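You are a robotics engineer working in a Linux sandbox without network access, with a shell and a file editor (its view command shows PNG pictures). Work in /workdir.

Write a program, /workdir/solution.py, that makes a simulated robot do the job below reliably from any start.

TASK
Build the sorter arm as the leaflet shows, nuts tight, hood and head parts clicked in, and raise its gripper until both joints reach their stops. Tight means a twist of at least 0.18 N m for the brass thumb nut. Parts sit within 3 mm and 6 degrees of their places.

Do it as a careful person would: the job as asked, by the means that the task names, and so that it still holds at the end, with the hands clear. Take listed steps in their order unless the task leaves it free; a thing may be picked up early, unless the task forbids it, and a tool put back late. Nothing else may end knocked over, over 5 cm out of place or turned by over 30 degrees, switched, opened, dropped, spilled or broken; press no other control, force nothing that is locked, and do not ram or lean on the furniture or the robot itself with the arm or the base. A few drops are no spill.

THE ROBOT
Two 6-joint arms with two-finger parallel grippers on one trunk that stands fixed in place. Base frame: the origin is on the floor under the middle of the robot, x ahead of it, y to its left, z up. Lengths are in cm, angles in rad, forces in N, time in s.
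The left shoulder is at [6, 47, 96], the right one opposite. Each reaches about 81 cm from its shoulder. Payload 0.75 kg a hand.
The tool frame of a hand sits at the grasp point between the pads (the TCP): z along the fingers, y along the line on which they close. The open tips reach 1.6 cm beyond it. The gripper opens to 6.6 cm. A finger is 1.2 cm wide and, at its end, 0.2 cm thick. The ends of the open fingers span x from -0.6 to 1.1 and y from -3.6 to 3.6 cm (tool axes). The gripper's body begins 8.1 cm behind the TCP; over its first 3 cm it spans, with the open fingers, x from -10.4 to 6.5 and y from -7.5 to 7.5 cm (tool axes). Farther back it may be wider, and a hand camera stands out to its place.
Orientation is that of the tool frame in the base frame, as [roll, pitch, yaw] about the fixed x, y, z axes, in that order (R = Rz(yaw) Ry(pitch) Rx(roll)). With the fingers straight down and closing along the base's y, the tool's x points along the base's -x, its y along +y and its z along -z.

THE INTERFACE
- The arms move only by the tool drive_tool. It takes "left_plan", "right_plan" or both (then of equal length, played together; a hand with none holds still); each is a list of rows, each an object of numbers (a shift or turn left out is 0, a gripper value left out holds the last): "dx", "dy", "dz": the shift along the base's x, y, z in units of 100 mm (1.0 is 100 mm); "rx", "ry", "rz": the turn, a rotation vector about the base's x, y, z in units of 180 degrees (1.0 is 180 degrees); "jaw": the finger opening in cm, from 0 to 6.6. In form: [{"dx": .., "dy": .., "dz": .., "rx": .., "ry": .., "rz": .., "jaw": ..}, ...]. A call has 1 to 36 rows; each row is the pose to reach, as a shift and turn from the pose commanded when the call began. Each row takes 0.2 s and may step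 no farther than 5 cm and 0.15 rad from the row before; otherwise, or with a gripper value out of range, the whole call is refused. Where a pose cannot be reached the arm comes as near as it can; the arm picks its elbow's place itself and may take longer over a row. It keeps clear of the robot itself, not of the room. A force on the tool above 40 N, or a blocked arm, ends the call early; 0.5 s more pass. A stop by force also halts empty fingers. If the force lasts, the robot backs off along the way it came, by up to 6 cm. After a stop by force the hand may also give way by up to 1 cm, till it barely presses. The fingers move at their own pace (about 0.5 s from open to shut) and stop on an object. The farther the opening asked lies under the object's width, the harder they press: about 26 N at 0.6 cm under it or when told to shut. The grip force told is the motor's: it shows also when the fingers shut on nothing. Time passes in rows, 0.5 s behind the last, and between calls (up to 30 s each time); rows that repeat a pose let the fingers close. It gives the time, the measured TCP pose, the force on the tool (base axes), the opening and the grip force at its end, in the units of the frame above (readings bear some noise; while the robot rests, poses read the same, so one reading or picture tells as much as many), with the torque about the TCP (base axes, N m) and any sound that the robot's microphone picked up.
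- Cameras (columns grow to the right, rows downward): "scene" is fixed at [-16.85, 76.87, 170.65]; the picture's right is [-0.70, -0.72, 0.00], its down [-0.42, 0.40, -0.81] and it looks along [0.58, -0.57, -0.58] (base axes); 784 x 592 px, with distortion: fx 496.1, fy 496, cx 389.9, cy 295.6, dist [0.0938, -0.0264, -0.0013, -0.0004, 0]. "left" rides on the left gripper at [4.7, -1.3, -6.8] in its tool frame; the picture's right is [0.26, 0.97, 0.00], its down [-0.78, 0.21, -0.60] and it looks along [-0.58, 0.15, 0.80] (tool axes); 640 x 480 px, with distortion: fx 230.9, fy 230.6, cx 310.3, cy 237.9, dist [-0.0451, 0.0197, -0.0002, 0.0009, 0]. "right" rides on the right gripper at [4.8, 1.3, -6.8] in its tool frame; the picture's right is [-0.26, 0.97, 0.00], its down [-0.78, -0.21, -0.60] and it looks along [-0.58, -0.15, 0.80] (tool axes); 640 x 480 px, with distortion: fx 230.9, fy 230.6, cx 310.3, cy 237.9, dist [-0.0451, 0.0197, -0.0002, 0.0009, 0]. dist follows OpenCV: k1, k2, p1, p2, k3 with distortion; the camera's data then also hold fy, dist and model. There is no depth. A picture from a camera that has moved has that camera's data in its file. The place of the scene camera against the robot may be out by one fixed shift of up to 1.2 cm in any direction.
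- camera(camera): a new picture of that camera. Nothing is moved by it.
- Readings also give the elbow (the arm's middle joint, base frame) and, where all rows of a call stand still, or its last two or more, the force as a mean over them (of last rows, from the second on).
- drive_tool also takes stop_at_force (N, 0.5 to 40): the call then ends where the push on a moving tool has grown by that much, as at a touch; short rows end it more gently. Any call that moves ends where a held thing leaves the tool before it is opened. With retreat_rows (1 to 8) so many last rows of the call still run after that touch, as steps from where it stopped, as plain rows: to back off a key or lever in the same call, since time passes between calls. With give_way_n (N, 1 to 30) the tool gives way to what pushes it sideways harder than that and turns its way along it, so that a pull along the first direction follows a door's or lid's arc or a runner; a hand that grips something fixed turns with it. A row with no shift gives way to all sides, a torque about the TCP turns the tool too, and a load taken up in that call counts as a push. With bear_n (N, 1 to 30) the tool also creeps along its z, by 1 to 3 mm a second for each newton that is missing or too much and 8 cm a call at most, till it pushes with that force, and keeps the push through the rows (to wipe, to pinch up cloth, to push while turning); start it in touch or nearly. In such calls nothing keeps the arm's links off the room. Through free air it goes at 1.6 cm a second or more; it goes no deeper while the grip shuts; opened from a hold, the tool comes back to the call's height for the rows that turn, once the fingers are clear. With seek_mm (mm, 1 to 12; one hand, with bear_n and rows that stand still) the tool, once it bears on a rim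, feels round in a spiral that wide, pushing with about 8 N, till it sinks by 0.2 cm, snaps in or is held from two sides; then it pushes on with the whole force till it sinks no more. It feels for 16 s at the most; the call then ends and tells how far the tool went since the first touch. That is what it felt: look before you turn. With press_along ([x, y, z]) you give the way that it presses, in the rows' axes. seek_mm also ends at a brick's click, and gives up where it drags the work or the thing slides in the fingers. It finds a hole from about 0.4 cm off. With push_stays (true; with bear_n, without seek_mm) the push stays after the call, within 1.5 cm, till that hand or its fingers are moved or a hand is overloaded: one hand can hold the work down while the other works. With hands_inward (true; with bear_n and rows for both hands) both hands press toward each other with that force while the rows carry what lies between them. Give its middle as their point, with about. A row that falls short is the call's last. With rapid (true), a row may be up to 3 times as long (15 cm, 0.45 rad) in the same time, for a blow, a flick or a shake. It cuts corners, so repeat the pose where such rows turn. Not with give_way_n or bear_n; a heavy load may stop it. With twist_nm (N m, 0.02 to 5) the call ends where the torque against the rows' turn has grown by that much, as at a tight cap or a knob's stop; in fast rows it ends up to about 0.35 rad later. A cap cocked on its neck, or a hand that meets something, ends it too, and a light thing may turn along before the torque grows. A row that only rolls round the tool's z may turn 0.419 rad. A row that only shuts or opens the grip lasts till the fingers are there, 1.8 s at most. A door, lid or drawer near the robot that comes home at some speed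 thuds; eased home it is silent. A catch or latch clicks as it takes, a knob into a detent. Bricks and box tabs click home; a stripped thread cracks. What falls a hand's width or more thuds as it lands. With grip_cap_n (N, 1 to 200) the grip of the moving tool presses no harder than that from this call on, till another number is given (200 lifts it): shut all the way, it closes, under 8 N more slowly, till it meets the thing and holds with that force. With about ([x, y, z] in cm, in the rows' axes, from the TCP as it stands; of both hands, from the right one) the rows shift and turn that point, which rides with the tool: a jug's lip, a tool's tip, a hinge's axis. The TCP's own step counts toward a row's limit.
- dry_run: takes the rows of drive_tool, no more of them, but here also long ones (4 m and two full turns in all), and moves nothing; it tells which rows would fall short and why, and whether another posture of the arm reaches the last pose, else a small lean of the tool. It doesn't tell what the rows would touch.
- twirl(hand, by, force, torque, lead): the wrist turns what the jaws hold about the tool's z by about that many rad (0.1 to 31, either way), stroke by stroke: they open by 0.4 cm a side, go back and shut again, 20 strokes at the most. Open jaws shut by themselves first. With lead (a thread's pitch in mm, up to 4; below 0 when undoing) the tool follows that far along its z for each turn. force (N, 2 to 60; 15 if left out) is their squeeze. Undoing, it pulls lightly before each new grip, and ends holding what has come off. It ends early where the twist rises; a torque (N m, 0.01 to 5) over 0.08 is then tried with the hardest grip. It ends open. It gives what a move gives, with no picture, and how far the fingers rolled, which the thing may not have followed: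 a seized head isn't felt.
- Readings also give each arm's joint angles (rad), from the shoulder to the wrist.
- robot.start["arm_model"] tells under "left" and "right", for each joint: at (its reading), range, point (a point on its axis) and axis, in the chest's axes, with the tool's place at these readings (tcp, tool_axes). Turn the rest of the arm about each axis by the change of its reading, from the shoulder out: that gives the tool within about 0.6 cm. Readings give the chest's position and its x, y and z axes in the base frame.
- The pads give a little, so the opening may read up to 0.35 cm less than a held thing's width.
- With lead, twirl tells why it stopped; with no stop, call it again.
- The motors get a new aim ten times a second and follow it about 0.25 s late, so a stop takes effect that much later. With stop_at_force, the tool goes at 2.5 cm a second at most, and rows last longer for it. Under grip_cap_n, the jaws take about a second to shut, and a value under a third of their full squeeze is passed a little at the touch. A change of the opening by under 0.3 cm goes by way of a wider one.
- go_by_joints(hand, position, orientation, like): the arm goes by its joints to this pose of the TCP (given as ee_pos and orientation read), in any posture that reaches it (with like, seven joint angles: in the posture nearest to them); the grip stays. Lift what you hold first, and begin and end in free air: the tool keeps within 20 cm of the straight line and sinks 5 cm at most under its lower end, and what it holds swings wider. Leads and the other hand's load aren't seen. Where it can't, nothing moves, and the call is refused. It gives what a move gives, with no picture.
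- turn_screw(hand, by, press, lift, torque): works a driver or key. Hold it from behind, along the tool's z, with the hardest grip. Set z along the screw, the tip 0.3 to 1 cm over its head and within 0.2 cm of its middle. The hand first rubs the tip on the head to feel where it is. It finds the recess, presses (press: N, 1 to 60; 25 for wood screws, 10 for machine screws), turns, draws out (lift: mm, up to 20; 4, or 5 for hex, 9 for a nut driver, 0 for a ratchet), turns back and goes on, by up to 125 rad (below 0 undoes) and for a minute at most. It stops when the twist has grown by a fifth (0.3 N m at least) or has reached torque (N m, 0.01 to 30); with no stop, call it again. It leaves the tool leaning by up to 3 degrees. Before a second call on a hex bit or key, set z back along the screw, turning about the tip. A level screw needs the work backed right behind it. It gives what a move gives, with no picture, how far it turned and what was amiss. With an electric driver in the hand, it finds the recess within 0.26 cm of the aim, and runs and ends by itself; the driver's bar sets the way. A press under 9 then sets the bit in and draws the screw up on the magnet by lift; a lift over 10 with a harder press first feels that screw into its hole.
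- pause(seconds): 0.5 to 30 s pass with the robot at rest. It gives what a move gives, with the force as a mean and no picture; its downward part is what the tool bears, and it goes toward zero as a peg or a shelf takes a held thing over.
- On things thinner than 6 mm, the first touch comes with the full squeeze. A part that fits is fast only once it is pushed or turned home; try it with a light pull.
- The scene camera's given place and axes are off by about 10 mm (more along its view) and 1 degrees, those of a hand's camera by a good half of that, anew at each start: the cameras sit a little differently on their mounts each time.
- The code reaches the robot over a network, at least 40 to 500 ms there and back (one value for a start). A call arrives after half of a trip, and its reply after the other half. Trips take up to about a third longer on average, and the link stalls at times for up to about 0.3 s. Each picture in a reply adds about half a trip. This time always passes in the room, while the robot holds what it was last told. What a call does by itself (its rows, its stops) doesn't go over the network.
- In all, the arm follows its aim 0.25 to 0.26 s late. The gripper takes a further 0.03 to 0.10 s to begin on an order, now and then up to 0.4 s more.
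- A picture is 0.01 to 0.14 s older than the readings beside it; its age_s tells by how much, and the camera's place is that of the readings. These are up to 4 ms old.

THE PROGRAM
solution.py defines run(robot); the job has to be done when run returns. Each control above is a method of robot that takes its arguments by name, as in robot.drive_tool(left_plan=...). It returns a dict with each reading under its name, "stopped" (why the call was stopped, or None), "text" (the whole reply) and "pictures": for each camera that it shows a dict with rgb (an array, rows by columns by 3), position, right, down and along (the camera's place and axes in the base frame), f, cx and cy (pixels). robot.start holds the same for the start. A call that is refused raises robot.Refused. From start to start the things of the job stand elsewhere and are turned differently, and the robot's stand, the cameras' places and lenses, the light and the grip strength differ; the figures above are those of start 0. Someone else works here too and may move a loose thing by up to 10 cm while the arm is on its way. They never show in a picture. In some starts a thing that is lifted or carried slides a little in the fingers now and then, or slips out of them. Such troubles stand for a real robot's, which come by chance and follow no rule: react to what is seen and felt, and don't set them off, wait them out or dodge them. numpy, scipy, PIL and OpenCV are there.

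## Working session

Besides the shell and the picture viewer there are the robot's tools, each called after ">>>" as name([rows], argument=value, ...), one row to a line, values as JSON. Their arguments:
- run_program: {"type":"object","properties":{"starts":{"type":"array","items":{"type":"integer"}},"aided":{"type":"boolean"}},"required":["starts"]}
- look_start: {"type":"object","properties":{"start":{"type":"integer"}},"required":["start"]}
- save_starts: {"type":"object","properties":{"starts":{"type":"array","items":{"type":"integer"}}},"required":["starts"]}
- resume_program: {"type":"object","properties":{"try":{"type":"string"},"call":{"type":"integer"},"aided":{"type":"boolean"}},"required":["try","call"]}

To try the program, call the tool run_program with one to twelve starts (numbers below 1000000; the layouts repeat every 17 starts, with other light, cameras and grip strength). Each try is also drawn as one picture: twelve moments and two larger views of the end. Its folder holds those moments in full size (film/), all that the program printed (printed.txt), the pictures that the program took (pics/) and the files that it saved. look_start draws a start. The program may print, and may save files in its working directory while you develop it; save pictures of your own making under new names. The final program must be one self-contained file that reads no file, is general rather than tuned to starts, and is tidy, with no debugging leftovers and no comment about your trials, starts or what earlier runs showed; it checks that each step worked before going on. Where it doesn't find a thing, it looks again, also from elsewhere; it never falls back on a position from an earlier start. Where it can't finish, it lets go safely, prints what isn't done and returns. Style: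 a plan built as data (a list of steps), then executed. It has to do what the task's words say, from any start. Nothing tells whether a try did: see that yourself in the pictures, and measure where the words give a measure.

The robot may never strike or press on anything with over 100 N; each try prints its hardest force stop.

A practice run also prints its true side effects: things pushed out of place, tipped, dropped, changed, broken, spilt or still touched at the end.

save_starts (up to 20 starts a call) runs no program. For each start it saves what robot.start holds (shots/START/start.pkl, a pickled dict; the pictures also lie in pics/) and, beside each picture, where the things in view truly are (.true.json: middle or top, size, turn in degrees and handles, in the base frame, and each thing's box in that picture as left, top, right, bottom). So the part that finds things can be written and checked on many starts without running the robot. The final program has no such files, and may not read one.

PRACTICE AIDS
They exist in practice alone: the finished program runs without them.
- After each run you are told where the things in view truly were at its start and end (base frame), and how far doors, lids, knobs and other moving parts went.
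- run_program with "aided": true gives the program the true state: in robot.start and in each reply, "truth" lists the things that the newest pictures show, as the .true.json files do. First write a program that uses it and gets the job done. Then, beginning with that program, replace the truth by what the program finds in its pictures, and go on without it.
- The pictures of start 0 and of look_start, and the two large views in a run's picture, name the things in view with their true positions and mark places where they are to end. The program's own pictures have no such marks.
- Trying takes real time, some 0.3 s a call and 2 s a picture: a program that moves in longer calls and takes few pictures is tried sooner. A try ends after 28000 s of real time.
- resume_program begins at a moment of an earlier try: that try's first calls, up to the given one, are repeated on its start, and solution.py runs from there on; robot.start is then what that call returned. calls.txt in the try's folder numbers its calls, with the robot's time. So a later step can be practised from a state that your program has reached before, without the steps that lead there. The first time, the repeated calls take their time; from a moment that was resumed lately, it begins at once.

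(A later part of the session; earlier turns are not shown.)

View /workdir/v/a.png

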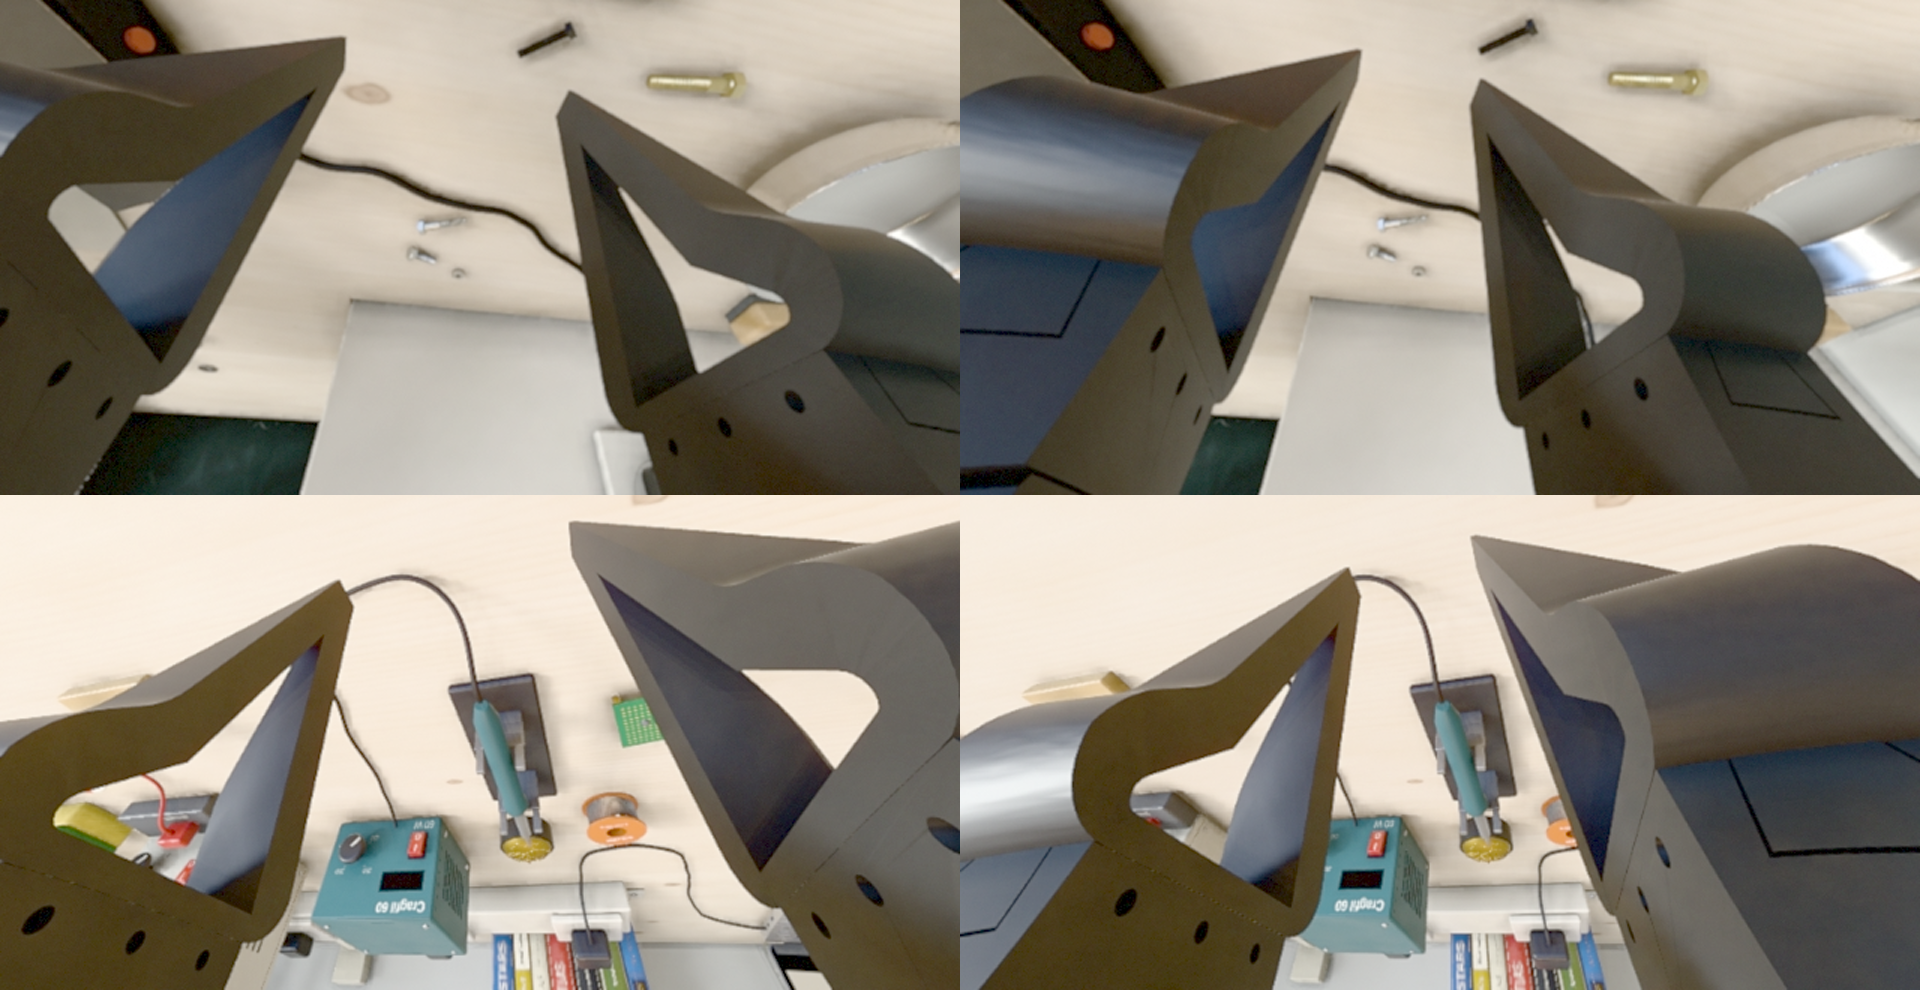

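```bash
cd /workdir && ls && wc -l src/* dev/*.py && cat src/a_kin.py
```

```text
dev
pics
runs
shots
solution.py
src
start0
v
  128 src/a_kin.py
  120 src/b_solid.py
  192 src/d_vision.py
   25 dev/an1.py
   15 dev/an2.py
   21 dev/an3.py
   83 dev/ba0.py
   18 dev/crops.py
   10 dev/e1.py
   19 dev/e2.py
   34 dev/e3.py
   16 dev/e4.py
   36 dev/e5.py
    9 dev/fing0.py
   27 dev/geo.py
   17 dev/leaf.py
   68 dev/lib.py
   19 dev/log.py
    7 dev/pk.py
   24 dev/plot.py
   12 dev/rd.py
   17 dev/sheet.py
   36 dev/xl2.py
   57 dev/xlib.py
   17 dev/zoom.py
 1027 total
import math

import cv2
import numpy as np
from scipy.spatial.transform import Rotation

DEG = math.pi / 180


# ---------------------------------------------------------------- rigid motions

def rot(vector):
    """Rotation matrix of a rotation vector."""
    return cv2.Rodrigues(np.asarray(vector, float).reshape(3, 1).copy())[0]


def rotvec(matrix):
    return Rotation.from_matrix(matrix[:3, :3]).as_rotvec()


def rot_x(a):
    c, s = math.cos(a), math.sin(a)
    return np.array([[1, 0, 0], [0, c, -s], [0, s, c]])


def rot_y(a):
    c, s = math.cos(a), math.sin(a)
    return np.array([[c, 0, s], [0, 1, 0], [-s, 0, c]])


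def rot_z(a):
    c, s = math.cos(a), math.sin(a)
    return np.array([[c, -s, 0], [s, c, 0], [0, 0, 1]])


def pose(place=(0, 0, 0), axes=None):
    result = np.eye(4)
    result[:3, 3] = place
    if axes is not None:
        result[:3, :3] = axes
    return result


def inv(frame):
    return pose(-frame[:3, :3].T @ frame[:3, 3], frame[:3, :3].T)


def apply(frame, points):
    return np.asarray(points, float) @ frame[:3, :3].T + frame[:3, 3]


def shifted(frame, by):
    return pose(frame[:3, 3] + by, frame[:3, :3])


def nudged(frame, step):
    """The frame shifted by step[:3] and turned about its own origin by step[3:] (outer axes)."""
    return pose(frame[:3, 3] + step[:3], rot(step[3:]) @ frame[:3, :3])


def difference(frame, reference):
    """The step that nudges reference into frame."""
    return np.r_[frame[:3, 3] - reference[:3, 3], rotvec(frame[:3, :3] @ reference[:3, :3].T)]


def yaw_of(frame):
    return math.atan2(frame[1, 0], frame[0, 0])


def norm(vector):
    return float(np.linalg.norm(vector))


def unit(vectors):
    vectors = np.asarray(vectors, float)
    return vectors / np.maximum(np.linalg.norm(vectors, axis=-1, keepdims=True), 1e-12)


# ---------------------------------------------------------------- arm kinematics

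UPPER_ARM, ELBOW_SKEW, FOREARM, HAND = 30.594, 0.1974, 30.0, 20.0
JOINT_LOW = np.array([-3.05, -1.81, 0.04, -3.05, -1.83, -3.05])
JOINT_HIGH = np.array([3.05, 1.22, 3.10, 3.05, 2.19, 3.05])


class Chain:
    """Waist, shoulder, elbow and a three-joint wrist; the left arm mirrors the right one."""

    def __init__(self, shoulder, sign):
        self.shoulder = np.array(shoulder, float)
        self.sign = sign

    def links(self, q):
        """Tool pose, and a point on each joint's axis and that axis."""
        s = self.sign
        waist = rot_z(s * q[0])
        elbow = self.shoulder + UPPER_ARM * waist @ rot_y(q[1] + ELBOW_SKEW)[:, 2]
        forearm = waist @ rot_y(q[1] + q[2]) @ rot_z(s * q[3])
        wrist = elbow + FOREARM * forearm[:, 2]
        hand = forearm @ rot_y(q[4]) @ rot_z(s * q[5])
        points = np.array([self.shoulder, self.shoulder, elbow, wrist, wrist, wrist])
        axes = np.array([s * waist[:, 2], waist[:, 1], waist[:, 1], s * forearm[:, 2], forearm[:, 1], s * hand[:, 2]])
        return pose(wrist + HAND * hand[:, 2], hand), points, axes

    def forward(self, q):
        return self.links(q)[0]

    def jacobian(self, q):
        tool, points, axes = self.links(q)
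        return np.c_[np.cross(axes, tool[:3, 3] - points), axes].T

    def stretch(self, tool):
        """Distance from the shoulder to the wrist."""
        return norm(tool[:3, 3] - HAND * tool[:3, 2] - self.shoulder)

    def inverse(self, tool, near=None):
        """Joint angles with the elbow up and the wrist bent forward; out of reach the arm points at the place."""
        x, y, z = tool[:3, 3] - HAND * tool[:3, 2] - self.shoulder
        span = min(math.sqrt(x * x + y * y + z * z), UPPER_ARM + FOREARM - 1e-6)
        bend = math.acos(max(-1.0, (span ** 2 - UPPER_ARM ** 2 - FOREARM ** 2) / (2 * UPPER_ARM * FOREARM)))
        lean = math.atan2(math.hypot(x, y), z) - math.atan2(FOREARM * math.sin(bend), UPPER_ARM + FOREARM * math.cos(bend))
        heading = math.atan2(y, x)
        m = (rot_z(heading) @ rot_y(lean + bend)).T @ tool[:3, :3]
        q = np.array([self.sign * heading, lean - ELBOW_SKEW, bend + ELBOW_SKEW, self.sign * math.atan2(m[1, 2], m[0, 2]),
                      math.acos(min(1.0, max(-1.0, m[2, 2]))), self.sign * math.atan2(m[2, 1], -m[2, 0])])
        if near is not None:
            q[[3, 5]] += 2 * math.pi * np.round((near - q)[[3, 5]] / (2 * math.pi))
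        return q
```

```bash
cd /workdir && cat src/b_solid.py && cat src/d_vision.py
```

```text
# ---------------------------------------------------------------- solids made of convex pieces

NOTHING, METAL, WOOD, ORANGE, BRASS, BLACK, WHITE, BLUE, GREEN, YELLOW, RED, GLASS, FINGER, HOLE = range(14)


def box(material, x, y, z, rounding=0.0):
    """A piece is (material, one end's outline, the other end's outline, smooth sides, edge radius)."""
    (x0, x1), (y0, y1), (z0, z1) = [(min(a) + rounding, max(a) - rounding) for a in (x, y, z)]
    outline = [(x0, y0), (x1, y0), (x1, y1), (x0, y1)]
    return material, np.array([(*p, z0) for p in outline]), np.array([(*p, z1) for p in outline]), False, rounding


def slab(material, outline, axis, span, smooth=False):
    """A convex outline in the two other axes, drawn out along one axis."""
    ends = [np.insert(np.array(outline, float), axis, level, axis=1) for level in span]
    return material, ends[0], ends[1], smooth, 0.0


def rod(material, start, end, radius, end_radius=None, sides=16):
    start, end = np.array(start, float), np.array(end, float)
    along = unit(end - start)
    first = unit(np.cross(along, (0, 1, 0) if abs(along[1]) < 0.9 else (1, 0, 0)))
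    angles = np.arange(sides)[:, None] * 2 * math.pi / sides
    ring = (np.cos(angles) * first + np.sin(angles) * np.cross(along, first)) / math.cos(math.pi / sides) ** 0.67
    return material, start + radius * ring, end + (radius if end_radius is None else end_radius) * ring, True, 0.0


def peg(material, x, y, z, radius, top_radius=None, sides=16):
    return rod(material, (x, y, z[0]), (x, y, z[1]), radius, top_radius, sides)


def moved(frame, pieces):
    return [(m, apply(frame, a), apply(frame, b), smooth, r) for m, a, b, smooth, r in pieces]


class Solid:
    def __init__(self, pieces):
        self.pieces = pieces
        corners, normals, anchors, edges, starts, grown = [], [], [], [], [], []
        for index, (_, a, b, smooth, rounding) in enumerate(pieces):
            n, v, f = len(a), len(corners), len(normals)
            middle = (a.mean(0) + b.mean(0)) / 2
            sides = np.cross(np.roll(b, -1, 0) - a, b - np.roll(a, -1, 0))
            caps = [np.cross(e - e.mean(0), np.roll(e, -1, 0) - e.mean(0)).sum(0) for e in (a, b)]
            points = np.r_[a, a[:1], b[:1]]
            outward = unit(np.r_[sides, caps])
            outward *= np.sign(((points - middle) * outward).sum(1))[:, None]
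            starts.append(f)
            corners += [*a, *b]
            normals += list(outward)
            anchors += list(points)
            grown += [rounding] * (n + 2)
            for i in range(n):
                j = (i + 1) % n
                edges += [(v + i, v + j, f + i, f + n, index, 0), (v + n + i, v + n + j, f + i, f + n + 1, index, 0),
                          (v + j, v + n + j, f + i, f + j, index, smooth or rounding > 0)]
        self.corners, self.normals, self.edges = np.array(corners), np.array(normals), np.array(edges, int)
        self.offsets = (self.normals * anchors).sum(1) + grown
        self.starts = np.array(starts)
        self.counts = np.diff(np.r_[self.starts, len(normals)])
        self.materials = np.array([p[0] for p in pieces])
        self.rounding = np.array([p[4] for p in pieces])
        clouds = [np.r_[p[1], p[2]] for p in pieces]
        self.middles = np.array([(c.min(0) + c.max(0)) / 2 for c in clouds])
        self.radii = np.array([np.linalg.norm(c - m, axis=1).max() for c, m in zip(clouds, self.middles)]) + 2 * self.rounding
        self.low, self.high = self.corners.min(0) - self.rounding.max(), self.corners.max(0) + self.rounding.max()

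    def planes(self, index):
        span = slice(self.starts[index], self.starts[index] + self.counts[index])
        return self.normals[span], self.offsets[span]

    def cast(self, origin, rays):
        """Distance along each unit ray to the first piece that it meets, and that piece (-1: none)."""
        depth, piece = np.full(len(rays), np.inf), np.full(len(rays), -1)
        to = self.middles - origin
        along = rays @ to.T
        near = (to * to).sum(1) - along * np.abs(along) < self.radii ** 2
        for index in np.flatnonzero(near.any(0)):
            chosen = np.flatnonzero(near[:, index])
            normals, offsets = self.planes(index)
            rate = normals @ rays[chosen].T
            reach = (offsets - normals @ origin)[:, None] / np.where(rate == 0, 1e-12, rate)
            enter = np.where(rate < 0, reach, 0).max(0)
            hit = (enter < np.where(rate >= 0, reach, np.inf).min(0)) & (enter < depth[chosen])
            depth[chosen[hit]], piece[chosen[hit]] = enter[hit], index
        return depth, piece

    def distance(self, points, within=3.0):
        """How far each point lies outside the solid (a lower bound, at most within)."""
        result = np.full(len(points), float(within))
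        close = np.flatnonzero(((points > self.low - within) & (points < self.high + within)).all(1))
        if len(close):
            points = points[close]
            square = (points ** 2).sum(1)[:, None] - 2 * points @ self.middles.T + (self.middles ** 2).sum(1)
            near = square < (self.radii + within) ** 2
            for index in np.flatnonzero(near.any(0)):
                chosen = np.flatnonzero(near[:, index])
                normals, offsets = self.planes(index)
                gap = (normals @ points[chosen].T - offsets[:, None]).max(0)
                result[close[chosen]] = np.minimum(result[close[chosen]], gap)
        return result

    def outline_points(self, spacing):
        """Points along all edges, for clearance checks."""
        a, b = self.corners[self.edges[:, 0]], self.corners[self.edges[:, 1]]
        counts = np.ceil(np.linalg.norm(b - a, axis=1) / spacing).astype(int) + 1
        points = np.concatenate([np.linspace(p, q, n) for p, q, n in zip(a, b, counts)])
        return points[np.unique(np.round(points / (0.6 * spacing)), axis=0, return_index=True)[1]]


def cast_all(things, rays):
    """things: (solid, pose in the camera's frame). Gives depth, material and the number of the thing."""
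    depth, material, which = np.full(len(rays), np.inf), np.zeros(len(rays), int), np.full(len(rays), -1)
    for number, (solid, frame) in enumerate(things):
        reach, piece = solid.cast(inv(frame)[:3, 3], rays @ frame[:3, :3])
        nearer = reach < depth
        depth[nearer], material[nearer], which[nearer] = reach[nearer], solid.materials[piece[nearer]], number
    return depth, material, which


# ---------------------------------------------------------------- pictures and model fitting

def ramp(value, zero, one):
    return np.clip((value - zero) / (one - zero), 0, 1)


# How much a colour looks like a material, from warm = log(R/G), sunny = log(G/B) and light (1: the desk's brightness).
LOOKS = {
    ORANGE: lambda warm, sunny, light: ramp(warm, 0.22, 0.50) * ramp(sunny, 0.25, 0.70),
    BRASS: lambda warm, sunny, light: ramp(sunny, 0.70, 1.35) * ramp(warm, 0.60, 0.42) * ramp(warm, -0.45, -0.20),
    YELLOW: lambda warm, sunny, light: ramp(sunny, 0.55, 1.20) * ramp(warm, 0.50, 0.32) * ramp(warm, -0.45, -0.20),
    RED: lambda warm, sunny, light: ramp(warm, 0.35, 0.80) * ramp(sunny, 0.90, 0.50),
    BLUE: lambda warm, sunny, light: ramp(sunny, -0.30, -0.65) * ramp(warm, 0.0, -0.20),
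    GREEN: lambda warm, sunny, light: ramp(warm, -0.25, -0.65) * ramp(sunny, -0.15, 0.15),
    BLACK: lambda warm, sunny, light: ramp(light, 0.48, 0.24) * ramp(np.hypot(warm, sunny), 0.95, 0.65),
    WHITE: lambda warm, sunny, light: ramp(light, 0.40, 0.65) * ramp(np.hypot(warm, sunny), 0.45, 0.25),
    GLASS: lambda warm, sunny, light: ramp(warm, -0.03, -0.10) * ramp(light, 0.2, 0.3) * ramp(np.hypot(warm, sunny), 0.75, 0.55),
}


class Picture:
    """Geometry works in the camera's frame and in ideal picture coordinates (x/z, y/z)."""

    def __init__(self, data, tint):
        self.rgb = cv2.GaussianBlur(data['rgb'].astype(np.float32), (0, 0), 0.6)
        self.focal = float(data['f'])
        self.matrix = np.array([[data['f'], 0, data['cx']], [0, data.get('fy', data['f']), data['cy']], [0, 0, 1.0]])
        self.distortion = np.array(data.get('dist', np.zeros(5)), float)
        self.size = np.array(self.rgb.shape[1::-1])
        red, green, blue = np.moveaxis(np.log(self.rgb + 8), 2, 0)
        bright = self.rgb.max(2)
        self.colours = red - green - tint[0], green - blue - tint[1], bright / np.percentile(bright[::4, ::4], 85)
        self.maps = {}

    def looks(self, material):
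        if material not in self.maps:
            self.maps[material] = LOOKS[material](*self.colours).astype(np.float32)
        return self.maps[material]

    def pixels(self, ideal):
        x, y = ideal[..., 0], ideal[..., 1]
        k1, k2, p1, p2, k3 = self.distortion
        r2 = np.minimum(x * x + y * y, 5.0)
        gain = 1 + r2 * (k1 + r2 * (k2 + r2 * k3))
        x, y = x * gain + 2 * p1 * x * y + p2 * (r2 + 2 * x * x), y * gain + p1 * (r2 + 2 * y * y) + 2 * p2 * x * y
        return np.stack([x * self.matrix[0, 0] + self.matrix[0, 2], y * self.matrix[1, 1] + self.matrix[1, 2]], -1)

    def rays(self, pixels):
        ideal = cv2.undistortPoints(np.asarray(pixels, float).reshape(-1, 1, 2), self.matrix, self.distortion)
        return rays_of(ideal.reshape(-1, 2))

    def shows(self, points, margin=4):
        at = self.pixels(ideal_of(points))
        return (points[:, 2] > 1) & ((at >= margin) & (at <= self.size - 1 - margin)).all(1)


def ideal_of(points):
    return points[:, :2] / np.maximum(points[:, 2:], 1e-3)


def rays_of(ideal):
    return unit(np.c_[ideal, np.ones(len(ideal))])


def sample(image, pixels):
    pixels = pixels.astype(np.float32)
    return cv2.remap(image, pixels[..., 0], pixels[..., 1], cv2.INTER_LINEAR, borderMode=cv2.BORDER_REPLICATE)


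class Outline:
    """Points on the visible edges of a posed solid, with the material on either side of each."""

    def __init__(self, picture, solid, frame, others=(), spacing=3.0):
        edges = solid.edges
        a, b = solid.corners[edges[:, 0]], solid.corners[edges[:, 1]]
        eye = inv(frame)[:3, 3]
        first, second = [((eye - a) * solid.normals[edges[:, k]]).sum(1) > 0 for k in (2, 3)]
        a, b = apply(frame, a), apply(frame, b)
        rounding = solid.rounding[edges[:, 4]]
        usable = np.where((edges[:, 5] > 0) | (rounding > 0), first != second, first | second)
        counts = np.linalg.norm(ideal_of(a) - ideal_of(b), axis=1) * picture.focal / spacing
        counts = np.minimum(counts + (np.arange(len(counts)) * 0.618) % 1, 90).astype(int) * usable
        edge = np.repeat(np.arange(len(edges)), counts)
        share = (np.arange(len(edge)) - (np.cumsum(counts) - counts)[edge] + 0.5) / counts[edge]
        points = a[edge] + (b - a)[edge] * share[:, None]
        side = unit(np.cross(points, (b - a)[edge]))
        outward = (solid.normals[edges[edge, 2]] + solid.normals[edges[edge, 3]]) @ frame[:3, :3].T
        side *= np.where((side * outward).sum(1) < 0, -1, 1)[:, None]
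        points += side * rounding[edge, None]
        keep = np.flatnonzero(picture.shows(points))
        ideal, normal = ideal_of(points[keep]), unit(side[keep, :2])
        step = normal * 1.3 / picture.focal
        depth, material, which = (v.reshape(3, -1) for v in cast_all(
            [(solid, frame), *others], rays_of(np.r_[ideal, ideal - step, ideal + step])))
        limit = np.linalg.norm(points[keep], axis=1) - 0.08 - 2 * rounding[edge[keep]]
        covered = ((which[1:] > 0) & (depth[1:] < limit - 0.3)).any(0) | (material[1:] == FINGER).any(0) & (solid.materials[0] != FINGER)
        good = (depth[0] > limit) & ~covered & (material[1] != material[2])
        keep = keep[good]
        self.edge, self.share, self.normal = edge[keep], share[keep], normal[good]
        self.points = apply(inv(frame), points[keep])
        self.inner, self.outer = (np.where(m == FINGER, BLACK, m) for m in material[1:, good])
        self.telling = np.isin(self.inner, list(LOOKS)).astype(int) + np.isin(self.outer, list(LOOKS))

    def contrast(self, picture, pixels):
        """Inner material's look minus outer material's look at rows of pixels, a row for each point."""
        result = np.zeros(pixels.shape[:2], np.float32)
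        for material in set(self.inner) | set(self.outer):
            if material in LOOKS:
                sign = (self.inner == material).astype(int) - (self.outer == material)
                rows = np.flatnonzero(sign)
                if len(rows):
                    result[rows] += sign[rows, None] * sample(picture.looks(material), pixels[rows])
        return result / np.maximum(self.telling, 1)[:, None]

    def measure(self, picture, frame, reach):
        """Offset (px) along each normal of the edge in the picture, and how good a match that edge is."""
        ideal = ideal_of(apply(frame, self.points))
        steps = np.arange(-reach - 2, reach + 3)
        pixels = picture.pixels(ideal[:, None] + self.normal[:, None] * steps[:, None] / picture.focal)
        colour = sample(picture.rgb, pixels)
        slope = np.linalg.norm(colour[:, 2:] - colour[:, :-2], axis=2)
        before, here, after = slope[:, :-2], slope[:, 1:-1], slope[:, 2:]
        contrast = self.contrast(picture, pixels)
        match = np.clip(1.5 * (contrast[:, :-4] - contrast[:, 4:]), 0, 1)
        match[self.telling == 0] = 0.25 if reach <= 3 else 0
        quality = match * ramp(here, 6, 24) * ((here >= before) & (here > after))
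        best = (quality * np.exp(-0.7 * (steps[2:-2] / reach) ** 2)).argmax(1)
        rows = np.arange(len(best))
        before, here, after = before[rows, best], here[rows, best], after[rows, best]
        fraction = np.clip(0.5 * (after - before) / np.maximum(2 * here - before - after, 1e-3), -0.5, 0.5)
        return best - reach + fraction, quality[rows, best]

    def best_shift(self, picture, frame, reach, step=2):
        """The shift in the picture (px) at which the materials match best, and the mean match there."""
        axis = np.arange(-reach, reach + 1, step)
        shifts = np.stack(np.meshgrid(axis, axis), -1).reshape(-1, 2)
        ideal = ideal_of(apply(frame, self.points))
        sides = [self.contrast(picture, picture.pixels(ideal + self.normal * k / picture.focal)[:, None] + shifts) for k in (-2, 2)]
        score = (sides[0] - sides[1]).sum(0) / max(np.count_nonzero(self.telling), 1)
        best = (score * (1 - 0.1 * (shifts ** 2).sum(1) / reach ** 2)).argmax()
        return shifts[best], float(score[best])


class Fit:
    """Fits a solid's pose in the camera's frame. The pose may leave the guess by a step (shift, turn) taken
    in the frame hinge, with the given standard deviations."""

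    def __init__(self, picture, solid, guess, hinge, spread, others=(), search=0, reaches=(6, 4, 3, 2), spacing=3.0):
        self.guess, self.hinge, self.step = guess, hinge, np.zeros(6)
        self.prior = np.diag(1 / np.array(spread, float) ** 2)
        self.frame, self.information = guess, self.prior
        self.count = self.found = self.score = 0
        if search:
            outline = Outline(picture, solid, guess, others, 1.5 * spacing)
            if np.count_nonzero(outline.telling) < 8:
                return
            shift, _ = outline.best_shift(picture, guess, search, 2 if search <= 24 else 3)
            self.solve(picture, outline, outline.normal @ shift, 0.2 * (outline.telling > 0), 20.0)
        for reach in reaches:
            self.outline = outline = Outline(picture, solid, self.frame, others, spacing)
            if len(outline.points) < 6:
                return
            offset, quality = outline.measure(picture, self.frame, reach)
            self.agree = (np.abs(self.solve(picture, outline, offset, quality, 0.3 * reach)) < 1.1) * ramp(quality, 0.05, 0.4)
        telling = outline.telling > 0
        self.count, self.found = np.count_nonzero(telling), float(self.agree[telling].sum())
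        self.score = self.found / max(self.count, 1)

    def solve(self, picture, outline, offset, weight, tolerance):
        target = (ideal_of(apply(self.frame, outline.points)) * outline.normal).sum(1) * picture.focal + offset
        axes = self.hinge[:3, :3]
        for turn in range(5):
            points = apply(self.frame, outline.points)
            along = (ideal_of(points) * outline.normal).sum(1)
            error = target - along * picture.focal
            rate = np.c_[outline.normal, -along] * (picture.focal / points[:, 2:])
            arm = points - apply(self.hinge, self.step[:3])
            slopes = np.c_[rate @ axes, np.cross(arm, rate) @ axes]
            weighted = slopes.T * (0.6 * weight / (1 + (error / (tolerance * max(1, 3 - turn))) ** 2) ** 2)
            self.information = weighted @ slopes + self.prior
            change = np.linalg.solve(self.information, weighted @ error - self.prior @ self.step)
            self.step = np.r_[self.step[:3] + change[:3], rotvec(rot(change[3:]) @ rot(self.step[3:]))]
            self.frame = self.hinge @ pose(self.step[:3], rot(self.step[3:])) @ inv(self.hinge) @ self.guess
        return error - slopes @ change

    def doubt(self, point):
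        """Standard deviation, along the hinge's axes, of a point given in the camera's frame."""
        arm = apply(inv(self.hinge), point) - self.step[:3]
        slopes = np.c_[np.eye(3), np.cross(np.eye(3), arm).T]
        return np.sqrt(np.diag(slopes @ np.linalg.inv(self.information) @ slopes.T))
```

```bash
cd /workdir && cat dev/lib.py dev/log.py dev/xl2.py dev/pk.py dev/rd.py
```

```text
import sys,pickle,glob,time,json
sys.path.insert(0,'/workdir/dev')
def _load(*names):
    for n in names:
        f=glob.glob(f'/workdir/src/{n}_*.py')[0]
        exec(compile(open(f).read(),f,'exec'),globals())
import os
_load(*[n for n in os.environ.get('MODS','abcdefgh') if glob.glob(f'/workdir/src/{n}_*.py')])
from rd import read_log, rgb as withrgb
from sheet import sheet
from plot import panel, grid
np.set_printoptions(precision=2,suppress=True,linewidth=200)
def campose(p):
    u,_,vt=np.linalg.svd(np.array([p['right'],p['down'],p['along']],float).T); return pose(p['position'],u@vt)
def toolpose(r,side): return pose(r[side+'_ee_pos'],Rotation.from_euler('xyz',r[side+'_orientation']).as_matrix())
def overlay(pic,items,k=3,crop=None,pad=25,size=None,raw=None,turn=True):
    """items: (points in the camera frame, colours)"""
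    im=np.clip(pic.rgb if raw is None else raw,0,255).astype('u1')
    px=[pic.pixels(ideal_of(p)) for p,c in items]
    if crop is None: crop=(0,0,640,480)
    elif isinstance(crop,str):
        a=px[0] if len(px[0]) else np.array([[320,200]]); lo=a.min(0)-pad;hi=a.max(0)+pad
        if size: m=(lo+hi)/2;h=(hi-lo).max()/2;lo=m-h;hi=m+h
        crop=(*lo,*hi)
    if size: k=size/(crop[2]-crop[0])
    M=np.array([[k,0,-k*crop[0]],[0,k,-k*crop[1]]],float)
    im=cv2.warpAffine(im,M,(int(round((crop[2]-crop[0])*k)),int(round((crop[3]-crop[1])*k))),flags=cv2.INTER_CUBIC)
    for a,(p,c) in zip(px,items):
        c=np.broadcast_to(c,(len(a),3))
        for q,cc in zip(a,c): cv2.circle(im,(int((q[0]-crop[0])*k*16),int((q[1]-crop[1])*k*16)),int(16*(1.0 if k<3 else 1.3)),tuple(int(v) for v in cc),-1,cv2.LINE_AA,4)
    return im[::-1,::-1].copy() if turn else im
def fitdots(f):
    if not hasattr(f,'agree') or len(f.agree)!=len(f.outline.points): return (np.zeros((0,3)),(0,0,0))
    return (apply(f.frame,f.outline.points),np.where((f.agree>0.2)[:,None],(0,255,0),np.where((f.outline.telling>0)[:,None],(255,0,255),(0,200,255))))
def label(im,t):
    for i,s in enumerate(t.split('\n')):
        cv2.putText(im,s,(3,13+14*i),0,0.45,(0,0,0),3);cv2.putText(im,s,(3,13+14*i),0,0.45,(255,255,0),1)
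    return im
def bundle(make,par,free,views,iters=6,reaches=None,psig=0.5,verbose=True):
    """views: dicts pic, frame (solid in the camera), others(callable or list), sig; fits the free parameters and all the frames"""
    names=list(free); p0=np.array([par[n] for n in names])
    for it in range(iters):
        reach=(reaches or [4,4,3,3,2,2,2,2,2,2])[it]
        S=Solid(make(par)); dC=[]
        for n in names:
            q=dict(par);q[n]+=1e-3; dC.append((np.concatenate([np.r_[p[1],p[2]] for p in make(q)])-S.corners)/1e-3)
        dC=np.array(dC); K=len(names); A=np.eye(K)/psig**2; b=(p0-np.array([par[n] for n in names]))/psig**2; back=[]; rs=[]
        for v in views:
            pic=v['pic']; o=Outline(pic,S,v['frame'],v.get('others',()),2.5)
            if len(o.points)<10: back.append(None); continue
            off,q=o.measure(pic,v['frame'],reach)
            if 'mask' in v: q=q*v['mask'](o)
            P=apply(v['frame'],o.points); al=(ideal_of(P)*o.normal).sum(1); rate=np.c_[o.normal,-al]*(pic.focal/P[:,2:])
            c=P.mean(0); Jv=np.c_[rate,np.cross(P-c,rate)]; e=S.edges[o.edge]
            dP=dC[:,e[:,0]]*(1-o.share)[:,None]+dC[:,e[:,1]]*o.share[:,None]
            Jp=np.einsum('knj,nj->nk',dP,rate@v['frame'][:3,:3])
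            w=q/(1+(off/(0.4*reach))**2)**2; rs.append(off[q>0.3])
            H=(Jv.T*w)@Jv+np.diag(1/np.array(v.get('sig',[1,1,1,.1,.1,.1]))**2); B=(Jv.T*w)@Jp; g=(Jv.T*w)@off; Hi=np.linalg.inv(H)
            A+=(Jp.T*w)@Jp-B.T@Hi@B; b+=(Jp.T*w)@off-B.T@Hi@g; back.append((Hi,B,g,c))
        d=np.linalg.solve(A,b)
        for n,x in zip(names,d): par[n]+=x
        for v,k in zip(views,back):
            if k is None: continue
            s=k[0]@(k[2]-k[1]@d); v['frame']=nudged(pose(k[3]),s)@pose(-k[3])@v['frame']
        if verbose: print('it',it,'median |r|',np.median(abs(np.concatenate(rs))).round(3),len(np.concatenate(rs)))
    sd=np.sqrt(np.diag(np.linalg.inv(A)))
    print('  '.join(f'{n}={par[n]:.2f}'+(f'(~{s:.2f})' if s>0.03 else '') for n,s in zip(names,sd)))
    return par


import pickle as _pk, time as _time, os as _os
class Logged:
    """dev wrapper: records every call"""
    def __init__(s,robot):
        s._r=robot; s.start=robot.start; s.Refused=robot.Refused; s.n=0; s.tag=''
        s.f=open('log.pkl','wb'); s._put('start',{},robot.start,0)
    def _put(s,name,kw,r,dt):
        d={k:v for k,v in r.items() if k!='pictures'}
        if r.get('pictures'):
            d['pictures']={c:{**{k:v for k,v in p.items() if k!='rgb'},'png':cv2.imencode('.png',p['rgb'])[1]} for c,p in r['pictures'].items()}
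        _pk.dump(dict(n=s.n,name=name,kw=kw,r=d,dt=dt,tag=s.tag),s.f); s.f.flush()
    def __getattr__(s,name):
        fn=getattr(s._r,name)
        def call(**kw):
            t=_time.time(); s.n+=1
            r=fn(**kw); s._put(name,kw,r,_time.time()-t); s.reply=r; return r
        return call

DOWN=np.array([[-1.,0,0],[0,1,0],[0,0,-1]])
class X:
    def __init__(s,robot,side):
        s.r=robot;s.side=side;s.ch=Chain([6,47 if side=='left' else -47,96],-1 if side=='left' else 1)
        s.last=robot.start; s.cmd=s.read()
    def read(s,r=None):
        r=r or s.last
        return pose(r[s.side+'_ee_pos'],Rotation.from_euler('xyz',r[s.side+'_orientation']).as_matrix())
    def sync(s,T):
        s.last=s.r.go_by_joints(hand=s.side,position=[float(v) for v in T[:3,3]],orientation=[float(v) for v in Rotation.from_matrix(T[:3,:3]).as_euler('xyz')]); s.cmd=T
    def rows(s,Ts,jaw=None):
        out=[]
        for T in Ts:
            d=difference(T,s.cmd); row=dict(zip(('dx','dy','dz','rx','ry','rz'),map(float,np.r_[d[:3]/10,d[3:]/np.pi])))
            if jaw is not None: row['jaw']=jaw
            out.append(row)
        s.cmd=Ts[-1]
        return out
    def path(s,T,step=3.5,ast=0.13,n=None):
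        q0=s.ch.inverse(s.cmd);q1=s.ch.inverse(T)
        n=n or 1
        while True:
            Ts=[s.cmd]+[s.ch.forward(q0+(q1-q0)*(i+1)/n) for i in range(n)]
            ds=np.array([difference(a,b) for a,b in zip(Ts[1:],Ts)])
            if np.linalg.norm(ds[:,:3],axis=1).max()<step and np.linalg.norm(ds[:,3:],axis=1).max()<ast: return Ts[1:]
            n+=1
    def go(s,T=None,jaw=None,hold=0,n=None,**kw):
        T=s.cmd if T is None else T
        Ts=s.path(T,n=n)+[T]*hold
        while Ts:
            c,Ts=Ts[:36],Ts[36:]
            s.last=s.r.drive_tool(**{s.side+'_plan':s.rows(c,jaw)},**kw)
            if s.last['stopped']: print('STOP',s.last['stopped']); break
        return s.last
    def snap(s): return s.r.camera(camera=s.side)
import sys,pickle,glob
from sheet import sheet
def load(f):
    d=pickle.load(open(f,'rb')); return list(d['pictures'].values())[0]
if __name__=='__main__':
    out,cols,scale=sys.argv[1],int(sys.argv[2]),float(sys.argv[3])
    sheet([load(f)['rgb'] for f in sys.argv[4:]],out,cols,scale,True,(0,0,640,300))
import pickle, cv2, numpy as np
def read_log(run,pics=True):
    out=[]
    with open(f'/workdir/runs/{run}/log.pkl','rb') as f:
        while True:
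            try: e=pickle.load(f)
            except (EOFError,pickle.UnpicklingError): break
            out.append(e)
    return out
def rgb(p):
    if 'rgb' not in p: p['rgb']=cv2.imdecode(p['png'],cv2.IMREAD_COLOR)
    return p
```

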